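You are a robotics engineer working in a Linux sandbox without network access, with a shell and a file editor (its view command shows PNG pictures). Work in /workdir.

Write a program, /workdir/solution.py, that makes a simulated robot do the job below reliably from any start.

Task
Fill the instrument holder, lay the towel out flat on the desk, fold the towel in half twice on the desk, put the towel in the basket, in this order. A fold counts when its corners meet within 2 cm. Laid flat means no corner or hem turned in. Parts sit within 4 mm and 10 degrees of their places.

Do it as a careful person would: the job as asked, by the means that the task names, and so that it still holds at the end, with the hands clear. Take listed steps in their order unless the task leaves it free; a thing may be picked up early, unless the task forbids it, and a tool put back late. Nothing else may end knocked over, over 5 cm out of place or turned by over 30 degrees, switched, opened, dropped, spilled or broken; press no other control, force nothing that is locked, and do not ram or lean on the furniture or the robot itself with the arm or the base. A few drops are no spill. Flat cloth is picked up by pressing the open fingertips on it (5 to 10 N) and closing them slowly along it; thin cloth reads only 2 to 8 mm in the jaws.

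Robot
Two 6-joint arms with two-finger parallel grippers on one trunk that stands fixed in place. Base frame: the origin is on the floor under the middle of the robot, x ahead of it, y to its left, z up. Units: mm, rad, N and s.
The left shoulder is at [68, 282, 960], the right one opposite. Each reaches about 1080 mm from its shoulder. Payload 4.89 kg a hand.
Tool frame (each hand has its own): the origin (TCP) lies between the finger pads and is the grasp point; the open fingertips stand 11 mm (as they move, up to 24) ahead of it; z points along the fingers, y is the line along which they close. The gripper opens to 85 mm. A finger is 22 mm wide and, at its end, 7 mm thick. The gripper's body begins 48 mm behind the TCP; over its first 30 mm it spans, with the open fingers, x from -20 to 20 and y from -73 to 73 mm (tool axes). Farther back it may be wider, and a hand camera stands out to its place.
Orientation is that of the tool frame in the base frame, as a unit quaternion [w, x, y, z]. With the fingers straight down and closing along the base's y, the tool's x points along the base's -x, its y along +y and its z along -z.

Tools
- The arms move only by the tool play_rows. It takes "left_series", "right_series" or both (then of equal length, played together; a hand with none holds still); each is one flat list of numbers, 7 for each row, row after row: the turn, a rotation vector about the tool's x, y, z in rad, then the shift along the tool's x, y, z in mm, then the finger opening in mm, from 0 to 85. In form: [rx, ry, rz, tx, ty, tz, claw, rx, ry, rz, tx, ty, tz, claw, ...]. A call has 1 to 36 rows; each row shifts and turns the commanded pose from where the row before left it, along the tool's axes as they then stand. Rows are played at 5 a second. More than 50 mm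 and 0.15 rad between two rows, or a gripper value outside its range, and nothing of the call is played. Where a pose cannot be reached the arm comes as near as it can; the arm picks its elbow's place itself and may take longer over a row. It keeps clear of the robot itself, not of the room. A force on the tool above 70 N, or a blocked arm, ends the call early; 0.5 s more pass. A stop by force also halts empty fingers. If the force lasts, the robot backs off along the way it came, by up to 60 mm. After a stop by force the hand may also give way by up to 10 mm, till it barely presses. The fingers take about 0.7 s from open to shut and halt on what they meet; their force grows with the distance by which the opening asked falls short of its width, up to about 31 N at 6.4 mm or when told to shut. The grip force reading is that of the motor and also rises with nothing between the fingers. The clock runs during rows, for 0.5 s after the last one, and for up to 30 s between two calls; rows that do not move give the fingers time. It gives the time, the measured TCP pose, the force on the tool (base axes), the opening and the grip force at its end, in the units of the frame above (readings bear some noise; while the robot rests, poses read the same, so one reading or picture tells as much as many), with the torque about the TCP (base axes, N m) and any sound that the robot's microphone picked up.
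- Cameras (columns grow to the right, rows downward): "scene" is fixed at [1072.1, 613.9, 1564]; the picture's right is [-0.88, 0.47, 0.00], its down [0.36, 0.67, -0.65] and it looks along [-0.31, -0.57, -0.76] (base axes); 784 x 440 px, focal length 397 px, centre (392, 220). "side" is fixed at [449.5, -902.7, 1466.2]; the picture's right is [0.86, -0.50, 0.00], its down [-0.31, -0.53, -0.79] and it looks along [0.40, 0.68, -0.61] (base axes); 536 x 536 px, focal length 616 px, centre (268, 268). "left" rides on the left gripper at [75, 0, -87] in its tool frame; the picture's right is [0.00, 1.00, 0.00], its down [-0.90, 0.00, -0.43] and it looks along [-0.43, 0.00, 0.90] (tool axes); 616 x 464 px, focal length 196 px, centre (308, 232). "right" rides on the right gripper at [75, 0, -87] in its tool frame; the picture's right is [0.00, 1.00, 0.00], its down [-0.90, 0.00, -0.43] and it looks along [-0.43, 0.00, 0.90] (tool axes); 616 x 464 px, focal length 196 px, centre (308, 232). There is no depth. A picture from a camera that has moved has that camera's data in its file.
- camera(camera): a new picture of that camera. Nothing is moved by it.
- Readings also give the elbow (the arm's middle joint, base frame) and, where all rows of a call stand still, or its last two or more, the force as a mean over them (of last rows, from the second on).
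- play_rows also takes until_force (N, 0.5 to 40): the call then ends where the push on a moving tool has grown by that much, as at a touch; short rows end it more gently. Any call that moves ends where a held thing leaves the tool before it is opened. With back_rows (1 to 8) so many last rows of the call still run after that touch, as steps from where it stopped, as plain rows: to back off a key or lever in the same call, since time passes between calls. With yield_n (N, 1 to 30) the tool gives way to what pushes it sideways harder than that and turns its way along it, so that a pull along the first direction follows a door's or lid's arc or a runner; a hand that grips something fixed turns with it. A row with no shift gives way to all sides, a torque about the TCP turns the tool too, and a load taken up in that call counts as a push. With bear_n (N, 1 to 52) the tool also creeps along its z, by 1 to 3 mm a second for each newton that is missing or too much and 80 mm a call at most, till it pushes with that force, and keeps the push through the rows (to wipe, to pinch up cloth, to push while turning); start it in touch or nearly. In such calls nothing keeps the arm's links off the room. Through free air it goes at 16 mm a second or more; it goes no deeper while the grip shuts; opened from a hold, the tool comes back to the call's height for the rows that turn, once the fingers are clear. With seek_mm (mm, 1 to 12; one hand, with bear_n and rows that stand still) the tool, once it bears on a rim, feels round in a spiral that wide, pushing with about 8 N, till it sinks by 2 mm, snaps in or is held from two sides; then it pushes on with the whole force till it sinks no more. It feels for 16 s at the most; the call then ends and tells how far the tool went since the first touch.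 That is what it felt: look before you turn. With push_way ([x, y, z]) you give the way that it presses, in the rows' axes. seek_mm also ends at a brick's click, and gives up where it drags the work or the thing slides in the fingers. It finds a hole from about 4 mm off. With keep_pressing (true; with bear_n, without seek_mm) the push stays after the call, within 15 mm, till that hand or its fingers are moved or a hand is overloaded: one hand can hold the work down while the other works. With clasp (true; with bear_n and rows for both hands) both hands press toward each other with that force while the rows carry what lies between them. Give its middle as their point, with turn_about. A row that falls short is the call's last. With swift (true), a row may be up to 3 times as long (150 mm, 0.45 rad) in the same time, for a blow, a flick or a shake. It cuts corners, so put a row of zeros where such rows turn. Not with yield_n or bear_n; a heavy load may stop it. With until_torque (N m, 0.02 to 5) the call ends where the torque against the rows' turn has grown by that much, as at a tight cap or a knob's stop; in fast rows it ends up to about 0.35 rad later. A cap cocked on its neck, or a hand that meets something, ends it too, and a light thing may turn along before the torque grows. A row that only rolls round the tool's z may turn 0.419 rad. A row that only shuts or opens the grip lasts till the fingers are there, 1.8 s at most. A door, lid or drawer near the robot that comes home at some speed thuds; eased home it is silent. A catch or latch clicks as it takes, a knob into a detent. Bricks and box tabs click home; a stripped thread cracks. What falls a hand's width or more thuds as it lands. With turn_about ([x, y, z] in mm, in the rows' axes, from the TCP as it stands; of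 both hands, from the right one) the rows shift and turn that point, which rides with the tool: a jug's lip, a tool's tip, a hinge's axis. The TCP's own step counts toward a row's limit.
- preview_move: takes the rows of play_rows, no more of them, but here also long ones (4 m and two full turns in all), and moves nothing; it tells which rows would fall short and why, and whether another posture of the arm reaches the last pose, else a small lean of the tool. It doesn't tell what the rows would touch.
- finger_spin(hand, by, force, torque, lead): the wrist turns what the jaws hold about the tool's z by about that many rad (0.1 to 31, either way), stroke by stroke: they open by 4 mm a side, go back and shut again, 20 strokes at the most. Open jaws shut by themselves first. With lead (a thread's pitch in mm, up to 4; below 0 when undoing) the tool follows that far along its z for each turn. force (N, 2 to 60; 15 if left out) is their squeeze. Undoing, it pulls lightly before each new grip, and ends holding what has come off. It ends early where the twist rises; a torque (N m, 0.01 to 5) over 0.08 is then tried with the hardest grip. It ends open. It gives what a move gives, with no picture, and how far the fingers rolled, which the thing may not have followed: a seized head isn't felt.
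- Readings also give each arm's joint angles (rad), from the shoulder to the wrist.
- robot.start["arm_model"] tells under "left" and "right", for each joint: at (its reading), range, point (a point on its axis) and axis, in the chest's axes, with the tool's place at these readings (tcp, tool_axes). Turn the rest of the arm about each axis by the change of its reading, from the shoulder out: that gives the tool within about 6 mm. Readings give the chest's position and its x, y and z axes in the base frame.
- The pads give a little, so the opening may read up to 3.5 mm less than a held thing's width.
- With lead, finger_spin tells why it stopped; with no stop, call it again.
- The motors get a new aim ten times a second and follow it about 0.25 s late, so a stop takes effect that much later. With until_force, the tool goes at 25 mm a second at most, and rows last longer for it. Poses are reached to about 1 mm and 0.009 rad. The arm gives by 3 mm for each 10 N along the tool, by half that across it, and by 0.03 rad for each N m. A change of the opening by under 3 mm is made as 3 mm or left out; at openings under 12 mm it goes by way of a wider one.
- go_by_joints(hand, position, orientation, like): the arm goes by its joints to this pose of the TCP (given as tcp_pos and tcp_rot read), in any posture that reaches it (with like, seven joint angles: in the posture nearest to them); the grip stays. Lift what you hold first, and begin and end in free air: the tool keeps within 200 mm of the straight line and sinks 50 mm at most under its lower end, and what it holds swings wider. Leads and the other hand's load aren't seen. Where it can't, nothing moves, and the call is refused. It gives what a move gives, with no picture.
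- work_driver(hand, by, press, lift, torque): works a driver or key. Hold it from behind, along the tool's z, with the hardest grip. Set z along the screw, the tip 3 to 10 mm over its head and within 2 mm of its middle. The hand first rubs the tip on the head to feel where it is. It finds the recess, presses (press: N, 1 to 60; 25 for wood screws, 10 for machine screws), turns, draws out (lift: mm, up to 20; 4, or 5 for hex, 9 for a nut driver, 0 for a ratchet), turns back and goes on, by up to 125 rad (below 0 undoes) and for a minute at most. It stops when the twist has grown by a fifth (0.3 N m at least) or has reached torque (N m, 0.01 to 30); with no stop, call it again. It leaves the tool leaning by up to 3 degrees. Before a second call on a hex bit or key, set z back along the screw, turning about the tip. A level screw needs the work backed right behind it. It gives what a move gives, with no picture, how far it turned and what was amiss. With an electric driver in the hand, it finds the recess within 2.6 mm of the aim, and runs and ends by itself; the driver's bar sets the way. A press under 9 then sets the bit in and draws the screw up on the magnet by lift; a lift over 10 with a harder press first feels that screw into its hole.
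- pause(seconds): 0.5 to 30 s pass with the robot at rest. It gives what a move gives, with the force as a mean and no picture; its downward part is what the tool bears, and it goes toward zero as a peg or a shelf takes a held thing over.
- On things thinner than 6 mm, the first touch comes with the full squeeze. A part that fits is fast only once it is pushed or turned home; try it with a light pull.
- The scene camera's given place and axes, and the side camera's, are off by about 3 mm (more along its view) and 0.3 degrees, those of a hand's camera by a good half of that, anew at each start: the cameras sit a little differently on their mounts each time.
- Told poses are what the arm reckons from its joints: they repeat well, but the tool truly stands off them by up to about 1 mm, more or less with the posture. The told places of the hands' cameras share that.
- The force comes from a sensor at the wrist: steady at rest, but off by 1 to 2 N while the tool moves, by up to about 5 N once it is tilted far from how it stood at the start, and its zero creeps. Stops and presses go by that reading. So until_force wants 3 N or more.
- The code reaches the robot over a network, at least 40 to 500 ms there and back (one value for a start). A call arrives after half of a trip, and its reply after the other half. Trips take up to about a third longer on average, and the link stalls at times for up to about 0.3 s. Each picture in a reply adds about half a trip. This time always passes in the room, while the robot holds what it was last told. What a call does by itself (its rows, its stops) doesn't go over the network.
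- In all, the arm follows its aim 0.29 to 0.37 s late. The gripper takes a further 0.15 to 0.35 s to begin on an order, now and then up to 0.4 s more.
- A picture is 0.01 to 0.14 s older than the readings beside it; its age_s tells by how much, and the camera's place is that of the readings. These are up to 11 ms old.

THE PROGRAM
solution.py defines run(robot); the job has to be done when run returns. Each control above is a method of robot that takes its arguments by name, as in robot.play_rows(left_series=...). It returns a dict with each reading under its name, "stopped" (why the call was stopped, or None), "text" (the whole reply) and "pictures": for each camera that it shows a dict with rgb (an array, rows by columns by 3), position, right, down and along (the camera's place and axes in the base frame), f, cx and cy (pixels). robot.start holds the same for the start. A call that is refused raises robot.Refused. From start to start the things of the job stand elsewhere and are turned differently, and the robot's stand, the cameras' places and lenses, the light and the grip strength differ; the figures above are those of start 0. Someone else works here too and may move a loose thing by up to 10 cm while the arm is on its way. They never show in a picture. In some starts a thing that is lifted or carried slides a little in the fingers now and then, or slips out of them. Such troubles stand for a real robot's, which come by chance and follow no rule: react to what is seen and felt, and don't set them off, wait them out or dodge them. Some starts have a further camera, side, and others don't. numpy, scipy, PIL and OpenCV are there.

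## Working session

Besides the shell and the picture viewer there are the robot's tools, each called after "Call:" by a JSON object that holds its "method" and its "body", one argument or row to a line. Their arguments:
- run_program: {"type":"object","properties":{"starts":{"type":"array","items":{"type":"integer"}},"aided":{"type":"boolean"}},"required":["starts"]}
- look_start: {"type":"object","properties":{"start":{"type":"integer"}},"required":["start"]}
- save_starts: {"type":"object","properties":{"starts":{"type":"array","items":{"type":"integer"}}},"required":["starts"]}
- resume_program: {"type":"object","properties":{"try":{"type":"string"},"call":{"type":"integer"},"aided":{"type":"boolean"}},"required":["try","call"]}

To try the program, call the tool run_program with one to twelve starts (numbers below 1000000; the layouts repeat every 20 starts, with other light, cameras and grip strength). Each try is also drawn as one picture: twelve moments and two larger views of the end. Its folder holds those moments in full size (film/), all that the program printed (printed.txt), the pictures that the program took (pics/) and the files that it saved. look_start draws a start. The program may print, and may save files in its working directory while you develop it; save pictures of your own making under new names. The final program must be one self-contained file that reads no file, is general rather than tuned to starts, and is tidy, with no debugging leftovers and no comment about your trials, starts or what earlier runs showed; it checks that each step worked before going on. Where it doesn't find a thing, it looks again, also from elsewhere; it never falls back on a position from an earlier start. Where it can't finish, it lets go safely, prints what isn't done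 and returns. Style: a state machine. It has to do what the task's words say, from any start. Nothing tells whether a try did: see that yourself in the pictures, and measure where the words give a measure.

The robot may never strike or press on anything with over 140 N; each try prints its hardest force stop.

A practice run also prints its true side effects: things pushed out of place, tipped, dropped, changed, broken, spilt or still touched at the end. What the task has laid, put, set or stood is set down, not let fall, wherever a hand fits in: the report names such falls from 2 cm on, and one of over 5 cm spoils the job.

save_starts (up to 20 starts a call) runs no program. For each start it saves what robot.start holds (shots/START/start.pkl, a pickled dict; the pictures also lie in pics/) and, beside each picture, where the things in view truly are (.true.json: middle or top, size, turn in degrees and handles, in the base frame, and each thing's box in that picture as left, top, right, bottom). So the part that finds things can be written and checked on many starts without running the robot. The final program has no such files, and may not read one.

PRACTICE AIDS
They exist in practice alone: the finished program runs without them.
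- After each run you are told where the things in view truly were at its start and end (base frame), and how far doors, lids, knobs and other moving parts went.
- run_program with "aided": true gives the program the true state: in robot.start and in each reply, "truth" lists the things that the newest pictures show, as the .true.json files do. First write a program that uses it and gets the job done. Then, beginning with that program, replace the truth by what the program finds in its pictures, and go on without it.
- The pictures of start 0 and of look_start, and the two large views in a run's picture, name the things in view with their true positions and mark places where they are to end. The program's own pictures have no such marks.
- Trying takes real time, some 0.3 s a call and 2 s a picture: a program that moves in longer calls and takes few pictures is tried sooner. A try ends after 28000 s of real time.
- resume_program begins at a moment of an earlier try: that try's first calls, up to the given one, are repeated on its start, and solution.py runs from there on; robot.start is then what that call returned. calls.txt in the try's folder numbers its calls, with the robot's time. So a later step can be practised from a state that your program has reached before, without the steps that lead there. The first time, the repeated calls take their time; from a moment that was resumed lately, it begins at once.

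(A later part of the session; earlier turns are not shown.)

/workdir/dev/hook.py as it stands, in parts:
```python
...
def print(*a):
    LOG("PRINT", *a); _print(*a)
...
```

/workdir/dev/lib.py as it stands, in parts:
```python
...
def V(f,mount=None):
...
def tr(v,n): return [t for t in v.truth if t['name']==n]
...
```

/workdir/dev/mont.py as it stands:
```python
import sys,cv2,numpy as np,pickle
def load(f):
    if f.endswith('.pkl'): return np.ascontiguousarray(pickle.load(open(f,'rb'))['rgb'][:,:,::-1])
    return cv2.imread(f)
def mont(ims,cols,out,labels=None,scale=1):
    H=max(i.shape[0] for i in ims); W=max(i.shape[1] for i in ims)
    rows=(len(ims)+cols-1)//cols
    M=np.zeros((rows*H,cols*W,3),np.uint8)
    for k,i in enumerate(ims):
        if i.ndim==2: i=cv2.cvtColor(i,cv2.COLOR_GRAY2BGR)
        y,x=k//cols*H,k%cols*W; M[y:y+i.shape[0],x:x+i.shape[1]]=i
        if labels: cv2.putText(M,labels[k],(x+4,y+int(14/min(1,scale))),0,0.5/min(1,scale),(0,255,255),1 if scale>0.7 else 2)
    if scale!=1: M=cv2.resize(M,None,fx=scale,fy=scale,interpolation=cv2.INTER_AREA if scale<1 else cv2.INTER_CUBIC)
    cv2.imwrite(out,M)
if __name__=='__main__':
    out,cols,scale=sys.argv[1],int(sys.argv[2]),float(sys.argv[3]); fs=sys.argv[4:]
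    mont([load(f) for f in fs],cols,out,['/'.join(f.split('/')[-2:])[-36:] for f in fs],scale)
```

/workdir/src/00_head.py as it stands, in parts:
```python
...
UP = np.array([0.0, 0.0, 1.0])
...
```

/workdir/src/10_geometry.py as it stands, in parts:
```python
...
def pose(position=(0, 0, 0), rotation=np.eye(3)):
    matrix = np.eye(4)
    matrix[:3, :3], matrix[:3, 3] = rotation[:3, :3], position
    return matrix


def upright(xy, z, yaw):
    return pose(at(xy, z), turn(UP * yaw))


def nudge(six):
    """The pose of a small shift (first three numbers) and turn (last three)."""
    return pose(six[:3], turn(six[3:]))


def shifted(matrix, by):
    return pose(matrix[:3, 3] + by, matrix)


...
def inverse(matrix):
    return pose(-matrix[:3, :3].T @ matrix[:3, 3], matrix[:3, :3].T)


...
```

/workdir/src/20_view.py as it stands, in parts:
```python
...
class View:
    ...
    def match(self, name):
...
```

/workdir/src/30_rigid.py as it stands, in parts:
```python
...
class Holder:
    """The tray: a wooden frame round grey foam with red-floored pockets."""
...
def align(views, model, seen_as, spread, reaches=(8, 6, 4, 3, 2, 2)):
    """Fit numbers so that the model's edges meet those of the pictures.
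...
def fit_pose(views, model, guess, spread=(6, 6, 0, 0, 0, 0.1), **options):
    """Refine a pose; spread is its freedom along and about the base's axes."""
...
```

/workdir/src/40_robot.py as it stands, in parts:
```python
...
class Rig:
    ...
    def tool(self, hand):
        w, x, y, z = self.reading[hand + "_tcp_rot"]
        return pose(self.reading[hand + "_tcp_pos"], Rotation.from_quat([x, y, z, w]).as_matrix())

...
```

```bash
cd /workdir; cat src/45_desk.py src/50_holder.py
```

```text
# ------------------------------------------------------------ what is known of the desk

class Desk:
    """The desk and the places of the things on it, as last seen."""

    def __init__(self, rig):
        self.rig = rig
        self.z = 740.0  # any desk's usual height, until this one has been felt
        self.edge = self.holder = self.basket = None
        self.loose = []      # the parts outside their pockets
        self.heap = []       # the crumpled towel, as a thing
        self.filled = set()  # numbers of the pockets that hold their part

    def things(self, but=()):
        """Corner points of the convex pieces of all that stands on the desk."""
        placed = [(part.kind.shape, part.place) for part in self.loose]
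        placed += [(Holder.kinds[number].shape, Holder.seat(self.holder, number)) for number in self.filled]
        placed += [(Holder.shape, self.holder), (Basket.shape, self.basket)]
        return [apply(place, piece) for shape, place in placed
                if place is not None and all(place is not other for other in but) for piece in shape.pieces]

    def sweep(self, attempt=0):
        """Pictures from high above the left half of the desk; each attempt sees it from elsewhere."""
        x, z, yaw = ((800, 1000, 0.0), (780, 1060, -0.6), (820, 1030, 0.6))[attempt % 3]
        views = []
        for y in sorted((420, 200, -20), reverse=bool(self.rig.where("left")[1] > 200)):
            self.rig.claw["left"] = OPEN
            self.rig.travel({"left": pose((x, y, z), pointing(yaw))}, self.z + 180)
            views.append(self.rig.look("left"))
        return views

    def circle_holder(self, yaws):
        """Close pictures of the holder from these sides."""
        rig, views = self.rig, []
        rig.claw["left"] = OPEN
        for yaw in yaws:
            above = at(self.holder[:2, 3] + 35 * towards(yaw) - (35, 0), self.z + 160)
            rig.travel({"left": rig.arms["left"].leaned(pose(above, pointing(yaw)))}, self.z + 160)
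            views.append(rig.look("left"))
        return views

    def find_holder(self, views, spread=(6, 6, 0, 0, 0, 0.1)):
        """Update the holder's pose; search the whole desk if it is not where it was."""
        model = Holder(self.filled)
        agreement = 0
        if self.holder is not None:
            place, agreement = fit_pose(views, model, self.holder, spread)
        if agreement < 0.5:
            place, agreement = fit_pose(views, model, spot_holder(views, LEFT_HALF, self.z, self.filled), spread)
        LOG("holder", place[:3, 3], np.degrees(heading(place[:, 0])), agreement)  #DBG
        if agreement < 0.4:
            raise Setback("the holder is not in view")
        self.holder = place

    def find_basket(self, views):
        place, agreement = spot_basket(views, RIGHT_HALF, self.z)
        LOG("basket", place[:3, 3], np.degrees(heading(place[:, 0])), agreement)  #DBG
        if agreement < 0.4:
            raise Setback("the basket is not in view")
        self.basket = place

    def find_parts(self, views, strays=False):
        """Update the loose parts, and the bulk of the towel, which they are to be carried clear of."""
        self.loose = spot_parts(views, LEFT_HALF, self.holder, self.filled, strays)
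        red = LEFT_HALF.colour(views, "towel", self.z + 20) > 0.8
        red &= outside(LEFT_HALF.xy, footprint(self.holder, box_outline(*Holder.size))) > 0
        bulk = LEFT_HALF.xy[ndimage.binary_erosion(red, iterations=6)]
        self.heap = [at(bulk, self.z + 55)] if len(bulk) > 100 else []

    def feel_height(self, views):
        """Touch a bare spot of the desk with the shut fingers."""
        rig = self.rig
        bare = ndimage.binary_closing(LEFT_HALF.colour(views, "desk", self.z) > 0.8, iterations=1)
        for thing in self.things():
            bare &= outside(LEFT_HALF.xy, hull_of(thing)) > 10
        room = np.minimum(ndimage.distance_transform_edt(bare) * LEFT_HALF.step, 70)
        room[dist(LEFT_HALF.xy, rig.arms["left"].base) > 870] = 0
        spot = LEFT_HALF.xy.reshape(-1, 2)[(room - 0.02 * dist(LEFT_HALF.xy, self.holder[:3, 3])).argmax()]
        space, hand = Space(self.things()), hand_points(0)
        goal = max((pose(at(spot, self.z + fingertip(0)), pointing(yaw)) for yaw in (0, 0.8, -0.8, 1.6, -1.6)),
                   key=lambda option: space.room(apply(option, hand)))
        rig.claw["left"] = 0.0
        rig.travel({"left": shifted(goal, 30 * UP)}, self.z + 180)
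        if not rig.go("left", shifted(goal, -20 * UP), step=3, until_force=4):
            raise Setback("the desk was not felt")
        rig.rest()
        z = rig.where("left")[2] - fingertip(0)
        LOG("touch", spot, "seen z", self.z, "felt", z, rig.force("left"))  #DBG
        rig.go("left", at_height(goal, self.z + 160))
        if abs(z - self.z) > 15:
            raise Setback("something other than the desk was felt")
        self.z, self.holder = z, at_height(self.holder, z)

    def survey(self, attempt):
        """State: find the holder and the desk's height, and how the left camera sits on its mount."""
        rig = self.rig
        views = self.sweep(attempt)
        self.find_holder(views, (6, 6, 10, 0, 0, 0.1))
        self.z = self.holder[2, 3]
        self.find_parts(views)
        self.feel_height(views)
        mount, holder, agreement = calibrate(views[1:2] + self.circle_holder((1.5, 0, -1.5, -2.6)), self.holder)
        LOG("calibrated", mount[:3, 3], holder[:3, 3], agreement)  #DBG
        if agreement < 0.7:
            raise Setback("the pictures of the holder do not agree")
        rig.mount["left"], self.holder = mount, holder
        for view in views:
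            view.camera = view.told @ mount
        self.edge = spot_edge(views, self.z)
        self.find_parts(views)
        LOG("edge", self.edge)  #DBG
        return "pick part"
# ------------------------------------------------------------------- filling the holder

class Grasp:
    """The hand's pose in the part's frame, and the part's turns at which it is taken and set down."""

    def __init__(self, hold, width, opening, taken, seated):
        self.hold, self.width, self.opening, self.taken, self.seated = hold, width, opening, taken, seated


class HolderWork:
    """The states in which the left hand sets the instruments into the holder."""
    # Offsets along the tool's x and y at which a pocket is tried, from the middle outwards.
    search = [(0, 0), (0, 0), (1.8, 0), (-1.8, 0), (0, 1.6), (0, -1.6), (3.4, 0), (-3.4, 0)]
    depth = Holder.foam - Holder.floor

    def __init__(self, rig, desk):
        self.rig, self.desk, self.arm = rig, desk, rig.arms["left"]
        self.number = self.kind = self.grasp = None
        self.held = None  # the part's pose in the tool frame

    def within_reach(self, place, hold):
        """The hand's pose for a part at this place; at the limit of reach the part tilts a little."""
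        return self.arm.leaned(place @ hold, 5, pivot=place[:3, 3] + 8 * UP, most=0.2)

    def ease(self, place, hold, hand, space):
        """A score for holding a part so: it wants reach and room, and little turn of the wrist."""
        goal = place @ hold
        spare, roll, lowest = self.arm.posture(goal)
        if spare < -40 or goal[2, 2] > -0.45 or not self.arm.reaches(self.within_reach(place, hold), 4):
            return -1e3
        points = apply(goal, hand)
        return (space.room(points, 12) - 0.5 * abs(roll) - 10 * abs(goal[2, 1]) + 0.3 * min(spare - 12, 0)
                + min(points[:, 2].min() - self.desk.z, 0) + 0.1 * min(lowest - self.desk.z - 170, 0))

    def plan(self, part):
        """The grasp with the most room both at the part and at its pocket."""
        desk, kind = self.desk, part.kind
        ends = ((part.place, Space(desk.things(but=[part.place]))),
                (Holder.seat(desk.holder, self.number), Space(desk.things(but=[part.place, desk.holder]))))
        best = (-100, None)
        for lean in sorted(np.arange(-0.9, 0.91, 0.15), key=abs):
            if best[0] > 11 - 8 * abs(lean):
                break
            for (yaw, along, width), gap in itertools.product(kind.grips, (24, 12)):
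                level = kind.tip_level + 6 * np.cos(lean) + 11 * abs(np.sin(lean))
                hold = pose((along, 0, level), pointing(yaw, lean)) @ pose((0, 0, 6 - fingertip(width)))
                scores = np.array([[self.ease(place @ spin, hold, hand, space) for spin in kind.turns]
                                   for (place, space), more in zip(ends, (gap, 10))
                                   for hand in [hand_points(min(OPEN, width + more))]])
                score = scores.max(1).min() - 8 * abs(lean) + 0.25 * (gap - 24) - 0.3 * along
                if score > best[0]:
                    best = score, Grasp(hold, width, min(OPEN, width + gap),
                                        *(kind.turns[index] for index in scores.argmax(1)))
        if best[1] is None:
            raise Setback("the %s is out of reach" % kind.name)
        LOG("plan", kind.name, best[0], "lean", np.degrees(np.arccos(-0.999999 * best[1].hold[2, 2])), best[1].width, best[1].opening)  #DBG
        return best[1]

    def refit(self, part):
        """Update the part's pose from a new picture; returns the hand's pose for taking it."""
        place, agreement = fit_pose([self.rig.look("left")], part.kind.shape, part.place,
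                                    np.multiply(part.freedom, (1, 1, 0.2, 0.1, 0.1, 0.6)))
        LOG("refit", part.kind.name, (place - part.place)[:2, 3], agreement, "err", ERR(part.kind, place))  #DBG
        if agreement < 0.5:
            raise Setback("the %s is not where it was" % part.kind.name)
        part.place = place
        goal = place @ self.grasp.taken @ self.grasp.hold
        lowest = apply(goal, hand_points(self.grasp.width))[:, 2].min()
        return shifted(goal, UP * max(self.desk.z + 2 - lowest, 0))

    def pick(self, _):
        """State: take the next part in the order of the card."""
        rig, desk = self.rig, self.desk
        wanted = [(number, part) for number, kind in enumerate(Holder.kinds) if number not in desk.filled
                  for part in desk.loose if part.kind is kind]
        if not wanted:
            return "check holder"
        # A part that lies on the holder goes first, as it may cover a pocket.
        self.number, part = min(wanted, key=lambda pair: (
            not pair[1].freedom[2], pair[0], dist(pair[1].middle, desk.holder[:3, 3])))
        self.kind = part.kind
        self.grasp = grasp = self.plan(part)
        rig.claw["left"] = grasp.opening
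        goal = part.place @ grasp.taken @ grasp.hold
        rig.travel({"left": at_height(goal, desk.z + 145)}, desk.z + 145)
        goal = self.refit(part)
        if rig.go("left", at_height(goal, desk.z + 135), goal, until_force=8, still=1):
            raise Setback("the fingers met something on the way to the %s" % part.kind.name)
        rig.go("left", self.refit(part))
        rig.jaws(["left"], grasp.width - 4, rows=2)
        rig.jaws(["left"], 0.0)
        if not -5 < rig.width("left") - grasp.width < 4:
            raise Setback("the jaws did not close on the %s" % part.kind.name)
        seen = inverse(rig.tool("left")) @ part.place
        self.held = pose(seen[:3, 3] * (1, 0, 1), inverse(grasp.hold))
        desk.loose.remove(part)
        return "place part"

    def over_pocket(self, height):
        """The hand's pose with the held part's foot so high over the floor of its pocket."""
        seat, hold = Holder.seat(self.desk.holder, self.number) @ self.grasp.seated, inverse(self.held)
        return self.within_reach(seat, hold) @ self.held @ pose(height * UP) @ hold

    def carry(self, goal):
        """Take the held part to the goal slowly and low, round the other things where it can."""
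        rig, desk = self.rig, self.desk
        load = np.vstack([hand_points(self.grasp.width), apply(self.held, self.kind.shape.points[::3])])
        space = Space(desk.things() + desk.heap)
        start, middle = rig.route("left", goal, 0)[:2]
        best = (np.inf, None)
        for aside in [(0, 0), *circle(60, 8), *circle(130, 8)]:
            via = shifted(middle, at(aside, 0.0))
            if np.any(aside) and (via[0, 3] < desk.edge + 50 or not self.arm.reaches(via)):
                continue
            way = [blend(a, b, share) for a, b in ((start, via), (via, goal))
                   for share in np.linspace(0, 1, 4 + int(dist(a[:3, 3], b[:3, 3]) / 24))[:-1]] + [goal]
            points = [apply(station, load) for station in way]
            heights = [station[2, 3] + max(space.lift(cloud, 10), desk.z + 25 - cloud[:, 2].min())
                       for station, cloud in zip(way, points)]
            heights = ndimage.maximum_filter1d(heights, 3)
            cost = sum(heights - goal[2, 3] + 30)
            if cost < best[0]:
                best = cost, [at_height(station, z) for station, z in zip(way, heights)]
        rig.go("left", shifted(start, 8 * UP), *best[1], goal, step=26, still=1)

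    def aim(self):
        """Look at the holder and at the held part, which may have slid; tells if the holder has moved."""
        view, before = self.rig.look("left"), self.desk.holder
        pads, down = pose(UP * (fingertip(self.grasp.width) - 8)), -view.tool[2, :3]

        def slid(numbers):
            return pads @ nudge([*(numbers[0] * down + (numbers[1], 0, 0)), 0, numbers[2], 0]) @ inverse(pads)

        numbers, agreement = align(
            [view], self.kind.shape, lambda three, _: inverse(view.camera) @ view.tool @ slid(three) @ self.held,
            (1.5, 0.25, 0.01), reaches=(10, 8, 6, 4, 3, 2, 2))
        LOG("in hand", self.kind.name, numbers * (1, 1, 57.3), agreement, "foot", (slid(numbers) @ self.held - self.held)[:3, 3], "err", ERR(self.kind, view.tool @ self.held), ERR(self.kind, view.tool @ slid(numbers) @ self.held))  #DBG
        if agreement > 0.5:
            self.held = slid(numbers) @ self.held
        view.free *= 1 - view.shadow(apply(view.tool @ self.held, self.kind.shape.corners), grow=3)
        self.desk.find_holder([view])
        return dist(before[:3, 3], self.desk.holder[:3, 3]) > 5

    def place(self, _):
        """State: carry the part over its pocket, lower it by feel and let go once it sits."""
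        rig = self.rig
        for _ in range(3):
            self.carry(self.over_pocket(self.depth + 14))
            if not self.aim():
                break
        for offset in self.search:
            aside = at(self.over_pocket(0)[:2, :2] @ offset, 0.0)
            rig.go("left", shifted(self.over_pocket(self.depth + 4), aside), step=8, until_force=5, still=1)
            rig.go("left", shifted(self.over_pocket(-2), aside), step=2, until_force=4)
            above = rig.where("left")[2] - self.over_pocket(0)[2, 3]
            LOG("insert", self.kind.name, offset, above, rig.force("left"))  #DBG
            if rig.width("left") < self.grasp.width - 7:
                raise Setback("the %s slipped out of the fingers" % self.kind.name)
            if above < 5.5:
                break
            rig.go("left", self.over_pocket(self.depth + 12), step=8, still=1)
            self.aim()
        else:
            raise Setback("the %s does not go into its pocket" % self.kind.name)
        rig.jaws(["left"], min(OPEN, self.grasp.width + 10), still=2)
        rig.go("left", shifted(rig.tool("left"), 35 * UP), step=15)
        self.desk.filled.add(self.number)
        return "pick part"

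    def check(self, attempt):
        """State: see which pockets hold their part, and where the other parts are."""
        desk = self.desk
        views = desk.sweep(attempt)
        desk.find_holder(views)
        near = desk.circle_holder((1.3, -1.3))
        desk.find_holder(near)
        desk.filled = {number for number in range(len(Holder.kinds))
                       if seated(views[1:2] + near, desk.holder, number)}
        missing = [kind.name for number, kind in enumerate(Holder.kinds) if number not in desk.filled]
        desk.find_parts(views + near, strays=True)
        if missing and not desk.loose:
            raise Setback("not found: " + ", ".join(missing))
        return "pick part" if missing else "find basket"
```

```bash
cd /workdir; awk '/plan cowbell/{f=1} f' runs/018_start8/log.txt | grep -v snap | head -75 | sed 's/the force on the tool changed.*//; s/(left hand)//' | cut -c1-170
```

```text
plan cowbell 8.28 lean 17.19 72 85.0
  #44 play_ t=83.5 rt=131 16  L [820.6, 432.9, 886.2] F[-0.29, 0.59, -0.01] w85.2 
refit cowbell [0.2 1.1] 0.94 err [ 0.5  1.2  0.2 -0.3  0. ]
  #46 play_ t=89.1 rt=138 5 {'until_force': 8} L [820.0, 433.8, 774.2] F[-0.4, 0.7, -0.1] w85.2 
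refit cowbell [-0.5 -0.5] 0.92 err [0.  0.7 0.2 0.4 0. ]
  #48 play_ t=90.1 rt=141 1  L [819.8, 433.8, 774.0] F[-0.4, 0.6, -0.2] w85.2 
  #49 play_ t=91.8 rt=143 2  L [819.5, 433.4, 774.2] F[-0.29, 0.54, 0.01] w72.0 
  #50 play_ t=93.0 rt=144 1  L [819.5, 433.4, 774.3] F[-0.23, 0.49, 0.11] w72.0 
STATE place part 1 93.0
  #51 play_ t=99.6 rt=153 29  L [989.3, 161.1, 808.3] F[0.18, -0.19, -0.64] w72.0 
in hand cowbell [3.3 0.2 0.3] 0.36 foot [-0.6 -0.   3.1] err [0.6 0.9 9.2 0.5 0. ] [0.9 1.  6.  0.5 0. ]
holder [919.1 191.8 740.2] 110.27 1.0
  #53 play_ t=101.1 rt=157 3 {'until_force': 5} L [990.1, 160.6, 798.4] F[0.0, 0.0, -0.2] w72.0 
  #54 play_ t=103.2 rt=159 11 {'until_force': 4} L [990.6, 161.4, 789.6] F[0.1, -0.3, 1.0] w72.0 stopped in row 7 : 
insert cowbell (0, 0) 9.29 [ 0.1 -0.3  1. ]
  #55 play_ t=104.7 rt=161 4  L [990.7, 160.1, 805.5] F[-0.1, -0.3, -1.4] w72.0 
in hand cowbell [4.2 0.3 0.4] 0.44 foot [-0.8 -0.   4.1] err [-0.1  0.9  9.4  0.4  0. ] [0.3 1.  5.3 0.4 0. ]
holder [919.4 191.8 740.2] 110.4 1.0
  #57 play_ t=106.0 rt=164 2 {'until_force': 5} L [991.0, 161.4, 798.6] F[0.0, -0.1, -0.6] w72.0 
  #58 play_ t=108.3 rt=168 11 {'until_force': 4} L [990.9, 161.5, 789.4] F[0.0, 0.0, 1.2] w72.0 stopped in row 8 : 
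insert cowbell (0, 0) 9.09 [0.  0.  1.2]
  #59 play_ t=109.8 rt=170 4  L [990.4, 160.8, 806.1] F[0.0, 0.3, -1.1] w72.0 
in hand cowbell [1.6 0.1 0.2] 0.26 foot [-0.2 -0.   1.5] err [0.6 0.6 9.  0.4 0. ] [0.8 0.7 7.5 0.4 0. ]
holder [919.3 191.8 740.2] 110.3 1.0
  #61 play_ t=111.3 rt=174 3 {'until_force': 5} L [992.9, 161.0, 798.6] F[-1.8, -0.3, -0.1] w72.0 
  #62 play_ t=113.5 rt=177 11 {'until_force': 4} L [992.7, 161.5, 789.4] F[0.0, -0.1, 1.1] w72.0 stopped in row 8 : 
insert cowbell (1.8, 0) 9.09 [ 0.  -0.1  1.1]
  #63 play_ t=115.0 rt=180 4  L [990.5, 160.7, 806.2] F[0.0, 0.1, -1.3] w72.0 
in hand cowbell [2.3 0.2 0.3] 0.23 foot [-0.4  0.   2.2] err [ 0.7  0.5  9.1 -0.1  0. ] [ 1.   0.6  6.9 -0.1  0. ]
holder [920.1 191.9 740.2] 110.5 1.0
  #65 play_ t=116.4 rt=183 2 {'until_force': 5} L [989.7, 160.9, 798.1] F[0.4, 0.3, -0.5] w72.0 
  #66 play_ t=118.6 rt=186 10 {'until_force': 4} L [989.7, 160.8, 789.4] F[0.1, 0.1, 1.4] w72.0 stopped in row 8 : 
insert cowbell (-1.8, 0) 9.09 [0.1 0.1 1.4]
  #67 play_ t=120.1 rt=188 4  L [991.4, 161.0, 806.8] F[0.3, 0.0, -1.0] w72.0 
in hand cowbell [2.6 0.2 0.3] 0.3 foot [-0.4 -0.   2.5] err [ 0.6  0.8  9.7 -0.1  0. ] [ 0.9  0.9  7.2 -0.1  0. ]
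holder [920.  192.  740.2] 110.54 1.0
  #69 play_ t=121.4 rt=191 3 {'until_force': 5} L [992.6, 160.3, 803.3] F[0.5, -0.3, 1.1] w72.0 stopped in row 3 : 
  #70 play_ t=122.8 rt=193 13 {'until_force': 4} L [992.0, 160.8, 803.2] F[0.0, -0.3, 0.0] w72.0 stopped in row 4 : 
insert cowbell (0, 1.6) 22.89 [ 0.  -0.3  0. ]
  #71 play_ t=123.9 rt=195 2  L [991.7, 161.3, 806.0] F[-0.1, -0.2, -1.3] w72.0 
in hand cowbell [2.1 0.2 0.3] 0.33 foot [-0.3 -0.   2.1] err [-0.1  1.1  9.9  0.3  0. ] [0.2 1.2 7.8 0.3 0. ]
holder [919.9 191.9 740.2] 110.53 1.0
  #73 play_ t=125.2 rt=198 2 {'until_force': 5} L [990.7, 162.4, 798.1] F[0.1, 0.1, -0.5] w72.0 
  #74 play_ t=127.3 rt=201 10 {'until_force': 4} L [990.8, 162.3, 789.6] F[0.1, 0.1, 1.3] w72.0 stopped in row 8 : 
insert cowbell (0, -1.6) 9.29 [0.1 0.1 1.3]
  #75 play_ t=128.8 rt=204 4  L [991.6, 162.0, 805.9] F[0.0, -0.1, -1.3] w72.0 
in hand cowbell [2.7 0.2 0.3] 0.38 foot [-0.5 -0.   2.6] err [0.8 0.8 9.8 0.3 0. ] [1.1 0.9 7.1 0.3 0. ]
holder [920.  192.1 740.2] 110.5 1.0
  #77 play_ t=130.3 rt=207 3 {'until_force': 5} L [994.2, 161.5, 798.4] F[-1.4, -0.5, -0.1] w72.0 
  #78 play_ t=132.6 rt=211 11 {'until_force': 4} L [994.4, 162.7, 789.6] F[-0.1, 0.3, 1.3] w72.0 stopped in row 8 : 
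insert cowbell (3.4, 0) 9.29 [-0.1  0.3  1.3]
  #79 play_ t=134.1 rt=213 4  L [991.2, 161.1, 805.9] F[0.1, 0.0, -1.5] w72.0 
in hand cowbell [3.8 0.3 0.4] 0.34 foot [-0.7 -0.   3.7] err [0.4 0.9 8.8 0.3 0. ] [0.7 1.  5.  0.3 0. ]
holder [921.5 192.2 740.2] 110.96 1.0
  #81 play_ t=135.4 rt=216 2 {'until_force': 5} L [991.3, 161.3, 803.1] F[0.2, 0.2, 0.0] w72.0 stopped in row 2 : 
  #82 play_ t=136.7 rt=218 13 {'until_force': 4} L [991.3, 161.4, 803.0] F[0.3, 0.3, 0.4] w72.0 stopped in row 4 : 
insert cowbell (-3.4, 0) 22.69 [0.3 0.3 0.4]
  #83 play_ t=137.8 rt=219 2  L [993.4, 161.9, 805.6] F[-0.3, -0.3, -1.1] w72.0 
in hand cowbell [1.4 0.1 0.3] 0.6 foot [-0.2 -0.   1.4] err [ 0.6  1.7  9.5 -0.1  2. ] [ 0.8  1.8  8.1 -0.1  2. ]
holder [921.8 192.3 740.2] 111.11 1.0
PRINT place part: the cowbell does not go into its pocket
  #85 play_ t=139.7 rt=223 8 {'until_force': 5} L [993.7, 161.8, 789.8] F[-0.1, -0.1, -0.5] w72.0 stopped in row 6 : 
  #86 play_ t=141.4 rt=225 3  L [993.6, 161.7, 789.9] F[-0.05, -0.02, 0.35] w85.2 
  #87 play_ t=142.7 rt=227 3  L [993.8, 162.2, 900.2] F[0.1, 0.1, -0.3] w85.2 
  #88 play_ t=144.0 rt=228 3  R [662.1, -373.5, 1079.0] F[-0.1, 0.03, -0.13] w85.2 
  #89 play_ t=144.9 rt=229 1  R [662.1, -373.5, 1079.0] F[-0.1, 0.03, -0.14] w85.2 
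STATE check holder 0 144.9
  #90 play_ t=150.7 rt=235 25  L [799.8, -20.2, 999.7] F[0.03, 0.46, -0.32] w85.2 
  #92 play_ t=153.3 rt=240 9  L [799.9, 199.7, 999.0] F[-0.22, 0.53, -0.43] w85.2 
  #94 play_ t=156.0 rt=244 9  L [800.5, 420.1, 999.7] F[-0.19, 0.69, -0.09] w85.2 
holder [920.1 192.7 740.2] 110.99 0.94
  #96 play_ t=159.5 rt=248 13  L [894.0, 226.0, 899.5] F[0.11, 0.35, 0.2] w85.2 
  #98 play_ t=165.0 rt=255 23  L [894.5, 159.7, 899.7] F[-0.03, 0.55, -0.06] w85.2 
holder [920.3 192.6 740.2] 110.97 0.92
seated tone block colour 1.0 agree 0.81 raised 1.23 true [ 1.   0.4  0.7 -0.   0. ]
```

```bash
cd /workdir; cat src/30_rigid.py
```

```text
# ------------------------------------------------------ rigid things: shapes and fitting

def along_outline(outline, spacing, margin=0.0):
    """Evenly spread points of a closed outline, with its direction at each."""
    points, ways = [], []
    for a, b in zip(outline, np.roll(outline, -1, 0)):
        length = np.linalg.norm(b - a)
        count = max(1, int(round(length / spacing)))
        for s in margin + (np.arange(count) + 0.5) / count * (length - 2 * margin):
            points.append(a + s * unit(b - a))
            ways.append(unit(b - a))
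    return np.array(points), np.array(ways)


class Shape:
    """A solid of convex pieces, standing on z = 0, that can tell its visible edges."""
    signed = False

    def __init__(self, *pieces, marks=()):
        """Pieces and marks are lists of (outline, height); a mark is a line on the first piece."""
        self.pieces = [np.vstack([at(outline, z) for outline, z in rings]) for rings in pieces]
        self.hulls = [ConvexHull(piece) for piece in self.pieces]
        self.corners = np.vstack(self.pieces)
        self.height = self.corners[:, 2].max()
        edges = []
        for number, (piece, hull) in enumerate(zip(self.pieces, self.hulls)):
            for face, neighbours in enumerate(hull.neighbors):
                for corner, other in enumerate(neighbours):
                    first, second = hull.equations[[face, other], :3]
                    if face < other and first @ second < 0.9999:
                        a, b = piece[np.delete(hull.simplices[face], corner)]
                        count = max(1, int(np.linalg.norm(b - a) / 3.5))
                        edges += [(a + (k + 0.5) / count * (b - a), unit(b - a), first, second, number)
                                  for k in range(count)]
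        faces = self.hulls[0].equations
        for outline, z in marks:
            for point, way in zip(*along_outline(at(outline, z), 3.5)):
                normal = faces[(faces @ np.r_[point, 1]).argmax(), :3]
                edges.append((point, way, normal, normal, 0))
        self.points, self.ways, self.first, self.second, self.piece = map(np.array, zip(*edges))
        self.sharp = ((self.first * self.second).sum(1) < 0.5) | (self.first == self.second).all(1)

    def edges(self, eye):
        """Points and directions of the edges that are seen from this place."""
        sight = eye - self.points
        first, second = (self.first * sight).sum(1) > 0, (self.second * sight).sum(1) > 0
        seen = (first != second) | (first & self.sharp)
        for number, hull in enumerate(self.hulls if len(self.hulls) > 1 else ()):
            which = np.flatnonzero(seen & (self.piece != number))
            start = self.points[which] @ hull.equations[:, :3].T + hull.equations[:, 3] - 1.5
            rate = sight[which] @ hull.equations[:, :3].T + 1e-9
            enters = np.where(rate < 0, -start / rate, 0).max(1, initial=0)
            leaves = np.where(rate > 0, -start / rate, 1).min(1, initial=1)
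            seen[which[enters < leaves]] = False
        return self.points[seen], self.ways[seen]


def lathe(*profile):
    return [(circle(radius), z) for radius, z in profile]


def prism(outline, height):
    return [(outline, 0.0), (outline, height)]


class Kind:
    """A kind of instrument: its shape, its colour at a level, and how the jaws may take it."""

    def __init__(self, name, shape, colour, level, tip_level, grips, symmetry, toppled=()):
        self.name, self.shape, self.colour = name, shape, colour
        self.tip_level = tip_level  # of the fingertips above the part's foot
        self.grips = grips          # yaw of the hand, shift along the part, width between the jaws
        self.turns = [upright((0, 0), 0, 2 * np.pi * k / symmetry) for k in range(symmetry)]
        # The ways it can rest: pose over the support, level of its outline, symmetry about the vertical.
        self.rests = [(np.eye(4), level, symmetry)] + [(rest, rest[2, 3], 1) for rest in toppled]


ROUND = 24
BLOCK = Kind("tone block", Shape(prism(box_outline(99.7, 37), 35.5)), "pale wood", 36, 19,
             [(0, 0, 38)], 2)
COWBELL = Kind("cowbell", Shape(prism(np.array([[35.5, 15.2], [-35.5, 24.2], [-35.5, -24.2],
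                                                [35.5, -15.2]]), 28)), "dark", 28, 16,
               [(np.pi / 2, 0, 72), (-np.pi / 2, 0, 72), (0, 7, 42), (np.pi, 7, 42)], 1)
PIPE = Kind("pitch pipe", Shape(lathe((27, 0), (26.7, 22)), marks=lathe((24, 23))), "grey", 23, 13,
            [(0, 0, 53)], ROUND)
BELL = Kind("hand bell", Shape(lathe((23, 0), (15, 26.5), (9, 35), (5, 37)),
                               lathe((4, 38), (7.5, 80), (7, 86), (4, 91))), "brass", 6, 62,
            [(0, 0, 15)], ROUND, toppled=[pose((-15, 0, 22), turn([0, 1.76, 0]))])
SHAKER = Kind("tube shaker", Shape(lathe((17.6, 0), (17.8, 68.3)), marks=lathe((18, 10), (18, 59.5))),
              "green", 69, 40, [(0, 0, 36)], ROUND, toppled=[pose((-35, 0, 18), turn([0, np.pi / 2, 0]))])


class Part:
    """An instrument outside its pocket; 'freedom' is how its pose may differ from that seen."""

    def __init__(self, kind, place, freedom, score):
        self.kind, self.place, self.freedom, self.score = kind, place, freedom, score

    @property
    def middle(self):
        return apply(self.place, UP * self.kind.shape.height / 2)


class Holder:
    """The tray: a wooden frame round grey foam with red-floored pockets."""
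    signed = True
    size, top, foam, floor = (212, 202), 22.0, 20.0, 6.0
    # In the order of the card: kind, middle and outline of each pocket.
    pockets = [(BLOCK, (-39.8, 61.6), box_outline(102.4, 40.7)),
               (COWBELL, (-53.8, -58.6), box_outline(74.6, 52.7)),
               (PIPE, (55.6, -57.6), circle(28.4)),
               (BELL, (-24.9, 3.1), circle(24.4, 36)),
               (SHAKER, (65.5, 65.6), circle(19.4, 30)),
               (SHAKER, (65.5, 4.0), circle(19.4, 30))]
    kinds = [kind for kind, _, _ in pockets]
    shape = Shape(prism(box_outline(*size), top))

    def __init__(self, filled=()):
        """The edges of the empty pockets and of the frame, all darker on their left."""
        loops = [along_outline(at(outline + middle, self.foam), 4.0, 2.0 * (len(outline) == 4))
                 for number, (_, middle, outline) in enumerate(self.pockets) if number not in filled]
        loops.append(along_outline(at(box_outline(199, 189), self.top), 7.0, 4.0))
        self.points, self.ways = (np.vstack(rows) for rows in zip(*loops))

    @classmethod
    def seat(cls, holder, number):
        """The pose of a part that sits in this pocket."""
        return holder @ upright(cls.pockets[number][1], cls.floor, 0.0)

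    def edges(self, eye):
        return self.points, self.ways


class Basket:
    size, top, floor = (300, 210), 40.0, 4.0
    shape = Shape(prism(box_outline(*size), top))


def find_edges(view, model, seen_as, reach):
    """Search across the model's projected edges for those of the picture.

    Returns the model's points, the search directions, the pixels found and their weights.
    """
    points, ways = model.edges(inverse(seen_as)[:3, 3])
    pixels = view.pixels(apply(seen_as, points))
    keep = sample(view.free, pixels) > 0.99
    keep &= (abs(pixels - view.centre) < view.centre - reach - 2).all(1)
    points, ways, pixels = points[keep], ways[keep], pixels[keep]
    if not keep.any():
        return points, pixels, pixels, np.zeros(0)
    way = unit(view.pixels(apply(seen_as, points + ways)) - pixels)
    normal = across(way)
    steps = np.arange(-reach - 1, reach + 1.01, 0.5)
    lines = pixels[:, None] + steps[:, None] * normal[:, None]
    profile = sum(sample(view.rgb, lines + k * way[:, None]) for k in (-1.2, 0, 1.2)) / 3
    change = profile[:, 2:] - profile[:, :-2]
    strength = change[..., 1] if model.signed else np.sqrt((change ** 2).mean(-1))
    strength = strength / (profile.mean((1, 2))[:, None] + 20)
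    before, here, after, steps = strength[:, :-2], strength[:, 1:-1], strength[:, 2:], steps[2:-2]
    peaks = np.where((here >= before) & (here >= after), np.maximum(here, 0), 0)
    best = np.arange(len(here)), (np.sqrt(peaks) * np.exp(-(steps / reach) ** 2)).argmax(1)
    bend = np.minimum(before[best] - 2 * here[best] + after[best], -1e-6)
    offset = steps[best[1]] + 0.25 * np.clip((before[best] - after[best]) / bend, -1, 1)
    return points, normal, pixels + offset[:, None] * normal, ramp(peaks[best], 0.012, 0.05)


def align(views, model, seen_as, spread, reaches=(8, 6, 4, 3, 2, 2)):
    """Fit numbers so that the model's edges meet those of the pictures.

    seen_as(numbers, view) is the model's pose in that view's camera; spread tells how far
    each number may be expected to lie from zero.  Returns the numbers and the share of the
    model's visible edges that the pictures confirm.
    """
    spread = np.array(spread, float)
    numbers, agreement = np.zeros(len(spread)), 0.0
    for reach in reaches:
        found = [find_edges(view, model, seen_as(numbers * spread, view), reach) for view in views]
        weight = np.concatenate([item[3] for item in found])
        if len(weight) < 12:
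            return numbers * spread, 0.0

        def misfit(values):
            return np.concatenate([
                ((view.pixels(apply(seen_as(values * spread, view), points)) - pixels) * normal).sum(1)
                for view, (points, normal, pixels, _) in zip(views, found)])

        error = misfit(numbers)
        slope = np.array([misfit(numbers + step) - error for step in np.eye(len(spread)) * 1e-3]).T * 1e3
        for _ in range(4):
            weighted = slope.T * weight / (1 + (error / (0.25 * reach)) ** 2)
            step = -np.linalg.solve(weighted @ slope + 2 * np.eye(len(spread)),
                                    weighted @ error + 2 * numbers)
            numbers, error = numbers + step, error + slope @ step
        agreement = np.mean(weight * (abs(error) < 1.2))
    return numbers * spread, agreement


def fit_pose(views, model, guess, spread=(6, 6, 0, 0, 0, 0.1), **options):
    """Refine a pose; spread is its freedom along and about the base's axes."""
    def moved(six):
        return pose(guess[:3, 3]) @ nudge(six) @ pose(rotation=guess)

    numbers, agreement = align(views, model, lambda six, view: inverse(view.camera) @ moved(six),
                               spread, **options)
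    return moved(numbers), agreement


def calibrate(views, guess):
    """How the hand camera sits on its mount, and the holder's pose, from views all round it."""
    def seen_as(numbers, view):
        return inverse(view.told @ nudge(numbers[:6])) @ guess @ nudge(numbers[6:])

    numbers, agreement = align(views, Holder(), seen_as, [2, 2, 3] + [0.005] * 3 + [6, 6, 0.3, 0, 0, 0.1],
                               reaches=(9, 8, 6, 4, 3, 2, 2))
    return nudge(numbers[:6]), guess @ nudge(numbers[6:]), agreement


def stencil(outlines, yaw, step, radius):
    """The outlines, turned by yaw and filled, on a square patch of a Grid."""
    half = int(radius / step)
    patch = np.zeros((2 * half + 1, 2 * half + 1), np.uint8)
    for outline in outlines:
        cells = (outline @ turn(UP * yaw)[:2, :2].T / step + half)[:, ::-1]
        cv2.fillPoly(patch, [np.round(cells * 16).astype(np.int32)], 1, shift=4)
    return np.float32(patch)


def correlate(image, patch):
    return cv2.filter2D(np.float32(image), -1, patch / patch.sum(), borderType=cv2.BORDER_CONSTANT)


def spot_holder(views, grid, desk_z, filled=()):
    """The holder's rough pose, from its pattern of red pockets in grey foam."""
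    red, foam = (grid.colour(views, name, desk_z + Holder.foam) for name in ("red", "dark"))
    outlines = [outline + middle for _, middle, outline in Holder.pockets]
    empty = [outline for number, outline in enumerate(outlines) if number not in filled]
    best = (-np.inf, None)
    for yaw in np.radians(np.arange(0, 360, 3)):
        tray, rim = (stencil([box_outline(*np.add(Holder.size, more))], yaw, grid.step, 175)
                     for more in (-14, 20))
        score = correlate(foam - red, tray - stencil(outlines, yaw, grid.step, 175))
        score -= correlate(foam + red, rim - tray)
        if empty:
            score += correlate(red, stencil(empty, yaw, grid.step, 175))
        if score.max() > best[0]:
            best = score.max(), upright(grid.xy.reshape(-1, 2)[score.argmax()], desk_z, yaw)
    return best[1]


def spot_basket(views, grid, desk_z):
    """The pose of the white basket on the wooden desk, and how well its edges agree."""
    white, red = (grid.colour(views, name, desk_z + Basket.top) for name in ("grey", "towel"))
    best = (-np.inf, None)
    for yaw in np.radians(np.arange(-90, 90, 4)):
        body, halo = (stencil([box_outline(*np.add(Basket.size, more))], yaw, grid.step, 220)
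                      for more in (0, 40))
        score = correlate(white + 0.7 * red, body) - correlate(white, halo - body)
        if score.max() > best[0]:
            best = score.max(), upright(grid.xy.reshape(-1, 2)[score.argmax()], desk_z, yaw)
    place, agreement = fit_pose(views, Basket.shape, best[1])
    return place, agreement * (best[0] > 0.35)


def spot_edge(views, desk_z):
    """The x of the desk's near edge, where wood gives way to the grey floor."""
    grid = Grid((400, -300), (800, 400), 1.0)
    wood, count = grid.merge(views, [ramp(view.blue, 0.34, 0.04) for view in views], desk_z)
    rise = np.percentile((wood[8:] - wood[:-8]) * (count[:-8] > 0.9), 70, axis=1)
    weight = np.maximum(rise - rise.max() / 2, 0)
    if rise.max() < 0.4:
        raise Setback("the desk's edge is not in view")
    return weight @ grid.xy[4:-4, 0, 0] / weight.sum()


def peaks(score, grid, count, apart):
    """The cells of the highest scores that lie this far apart."""
    score = score.copy()
    for _ in range(count):
        cell = np.unravel_index(score.argmax(), score.shape)
        yield cell, score[cell]
        score[dist(grid.xy, grid.xy[cell]) < apart] = -np.inf


def spot_kind(views, grid, allowed, kind, way, support, perched):
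    """Likely poses of such a part that rests this way at the support's height, perhaps askew."""
    rest, level, symmetry = way
    own, wood = (grid.colour(views, name, support + level) for name in (kind.colour, "desk"))
    lines = grid.lines(views, support + level)
    outline = hull_of(apply(rest, kind.shape.pieces[0]))
    yaws = [0.0] if symmetry == ROUND else np.radians(np.arange(0, 360 / symmetry, 7.5))
    scores = []
    for yaw in yaws:
        body = stencil([outline], yaw, grid.step, 75)
        halo = cv2.dilate(body, cv2.getStructuringElement(cv2.MORPH_ELLIPSE, (11, 11))) - body
        border = line_ways(cv2.GaussianBlur(body, (0, 0), 0.7), 0.1, 0.3)
        score = correlate(own, body) + sum(
            cv2.filter2D(image, -1, patch) for image, patch in zip(lines, border)) / np.hypot(*border).sum()
        scores.append(score if perched else score + correlate(0.3 * (wood - 1) - 0.5 * own, halo))
    freedom = (4, 4, 4 * perched, 0.15 * perched, 0.15 * perched, 0.1 * (symmetry != ROUND))
    for cell, score in peaks(np.where(allowed, np.max(scores, 0), -1), grid, 3, 25):
        if score > 0.35:
            guess = upright(grid.xy[cell], support, yaws[np.argmax([layer[cell] for layer in scores])])
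            place, agreement = fit_pose(views, kind.shape, guess @ rest, freedom, reaches=(5, 4, 4, 3, 2, 2))
            yield Part(kind, place, freedom, agreement * colour_share(views, kind, place) - 0.04 * perched)


def colour_share(views, kind, place):
    """From 0.3 to 1: how well the pictures show this kind's colour within a part at this place."""
    body = kind.shape.pieces[0]
    points = apply(place, np.vstack([body + (body.mean(0) - body) * share for share in (0.3, 0.6)]))
    seen = sum(sample(view.free, view.project(points)).sum() for view in views)
    own = sum(sample(view.free * view.colour(kind.colour), view.project(points)).sum() for view in views)
    return 0.3 + 0.7 * ramp(own / max(seen, 1), 0.1, 0.6)


def spot_parts(views, grid, holder, filled, strays=False):
    """The parts that are not yet in their pockets; strays may lie toppled or on top of the holder."""
    wanted = [kind for number, kind in enumerate(Holder.kinds) if number not in filled]
    beside = outside(grid.xy, footprint(holder, box_outline(*Holder.size)))
    supports = [(beside > 5, 0, False)] + strays * [(beside < 0, 10, True), (beside < 25, 21, True)]
    options = [part for kind in dict.fromkeys(wanted) for way in kind.rests[:1 + strays]
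               for allowed, height, perched in supports
               for part in spot_kind(views, grid, allowed, kind, way, holder[2, 3] + height, perched)]
    parts, taken = [], [Holder.seat(holder, number)[:3, 3] for number in filled]
    for part in sorted(options, key=lambda option: -option.score):
        LOG("option", part.kind.name, part.score, part.middle, ERR(part.kind, part.place)) if part.score > 0.45 else 0  #DBG
        if part.score > 0.55 and part.kind in wanted and all(dist(part.middle, other) > 28 for other in taken):
            wanted.remove(part.kind)
            parts.append(part)
            taken.append(part.middle)
    return parts


def seated(views, holder, number):
    """Whether the pictures show this pocket with its part lying level on its floor."""
    kind, seat = Holder.kinds[number], Holder.seat(holder, number)
    place, agreement = fit_pose(views, kind.shape, seat, (1, 1, 3, 0.05, 0.05, 0), reaches=(5, 4, 3, 2, 2))
    foot = at(Holder.pockets[number][2], 0.0)
    raised = (apply(place, foot) - apply(seat, foot))[:, 2].max()
    LOG("seated", kind.name, "colour", colour_share(views, kind, place), "agree", agreement, "raised", raised, "true", ERR(kind, seat))  #DBG
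    return agreement * colour_share(views, kind, place) > 0.45 and raised < 7
```

```bash
cd /workdir/dev; cat > t_inhand2.py <<'E'
exec(open('/workdir/dev/lib.py').read())
import re
K={k.name:k for k in Holder.kinds}
for d in sorted(glob.glob('/workdir/runs/01[678]_start*')):
    last=None; seen=set()
    for l in open(d+'/log.txt'):
        m=re.search(r'snap (\S+)',l)
        if m: last=m.group(1)
        m=re.match(r'in hand ([a-z ]+) \[',l)
        if m and m.group(1) not in seen:
            seen.add(m.group(1)); kind=K[m.group(1)]; v=V(f'{d}/{last}.pkl')
            ts=tr(v,kind.name)
            if not ts: continue
            t=min(ts,key=lambda t:np.linalg.norm(t['centre']-v.tool[:3,3]))
            if t['tilt']>1.5: continue
            best=None
            for yaw in (0,np.pi):
                T=upright(t['centre'],t['foot_top_z'][0],np.radians(t['yaw'])+yaw)
                a=fit_pose([v],kind.shape,T,(.5,.5,.5,0,0,0),reaches=(3,2))[1]
                if best is None or a>best[0]: best=a,T
            T=best[1]; out=[]
            for s in (0,4,9,14):
                held=inverse(v.tool)@shifted(T,s*UP); pads=pose(UP*10); down=-v.tool[2,:3]
                def slid(n): return pads @ nudge([*(n[0] * down + (n[1], 0, 0)), 0, n[2], 0]) @ inverse(pads)
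                fits=[]
                for s0 in (0,5,10,15):
                    n,a=align([v],kind.shape,lambda n,_:inverse(v.camera)@v.tool@slid(n+(s0,0,0))@held,(1.5,.25,.01),reaches=(8,6,4,3,2,2))
                    fits.append((a-0.004*s0,n[0]+s0-s))
                out.append('%.2f %5.1f'%max(fits))
            print(d[-11:],kind.name.ljust(12),' | '.join(out))
E
python3 t_inhand2.py
```

```text
/018_start3 tone block   0.85   0.8 | 0.78   1.1 | 0.78   1.1 | 0.72   1.1
/018_start3 cowbell      0.93   1.7 | 0.93   1.4 | 0.91   1.4 | 0.89   1.4
/018_start3 pitch pipe   0.94  -1.3 | 0.93  -1.7 | 0.91  -1.7 | 0.90  -1.7
/018_start3 hand bell    0.91   7.0 | 0.88   7.1 | 0.86   7.1 | 0.72  -0.0
/018_start3 tube shaker  0.83   0.7 | 0.84   0.4 | 0.82   0.4 | 0.80   0.5
/018_start8 tone block   0.89  -2.0 | 0.88  -2.5 | 0.86  -2.5 | 0.84  -2.5
/018_start8 cowbell      0.77   5.1 | 0.69   5.8 | 0.68   3.7 | 0.63   3.8
/018_start8 pitch pipe   0.88  -1.0 | 0.86  -1.6 | 0.84  -1.6 | 0.82  -1.6
/018_start8 hand bell    0.91   0.5 | 0.89   0.6 | 0.87   0.6 | 0.85   0.6
/018_start8 tube shaker  0.75   0.2 | 0.75   0.5 | 0.72   0.4 | 0.71   0.4
```

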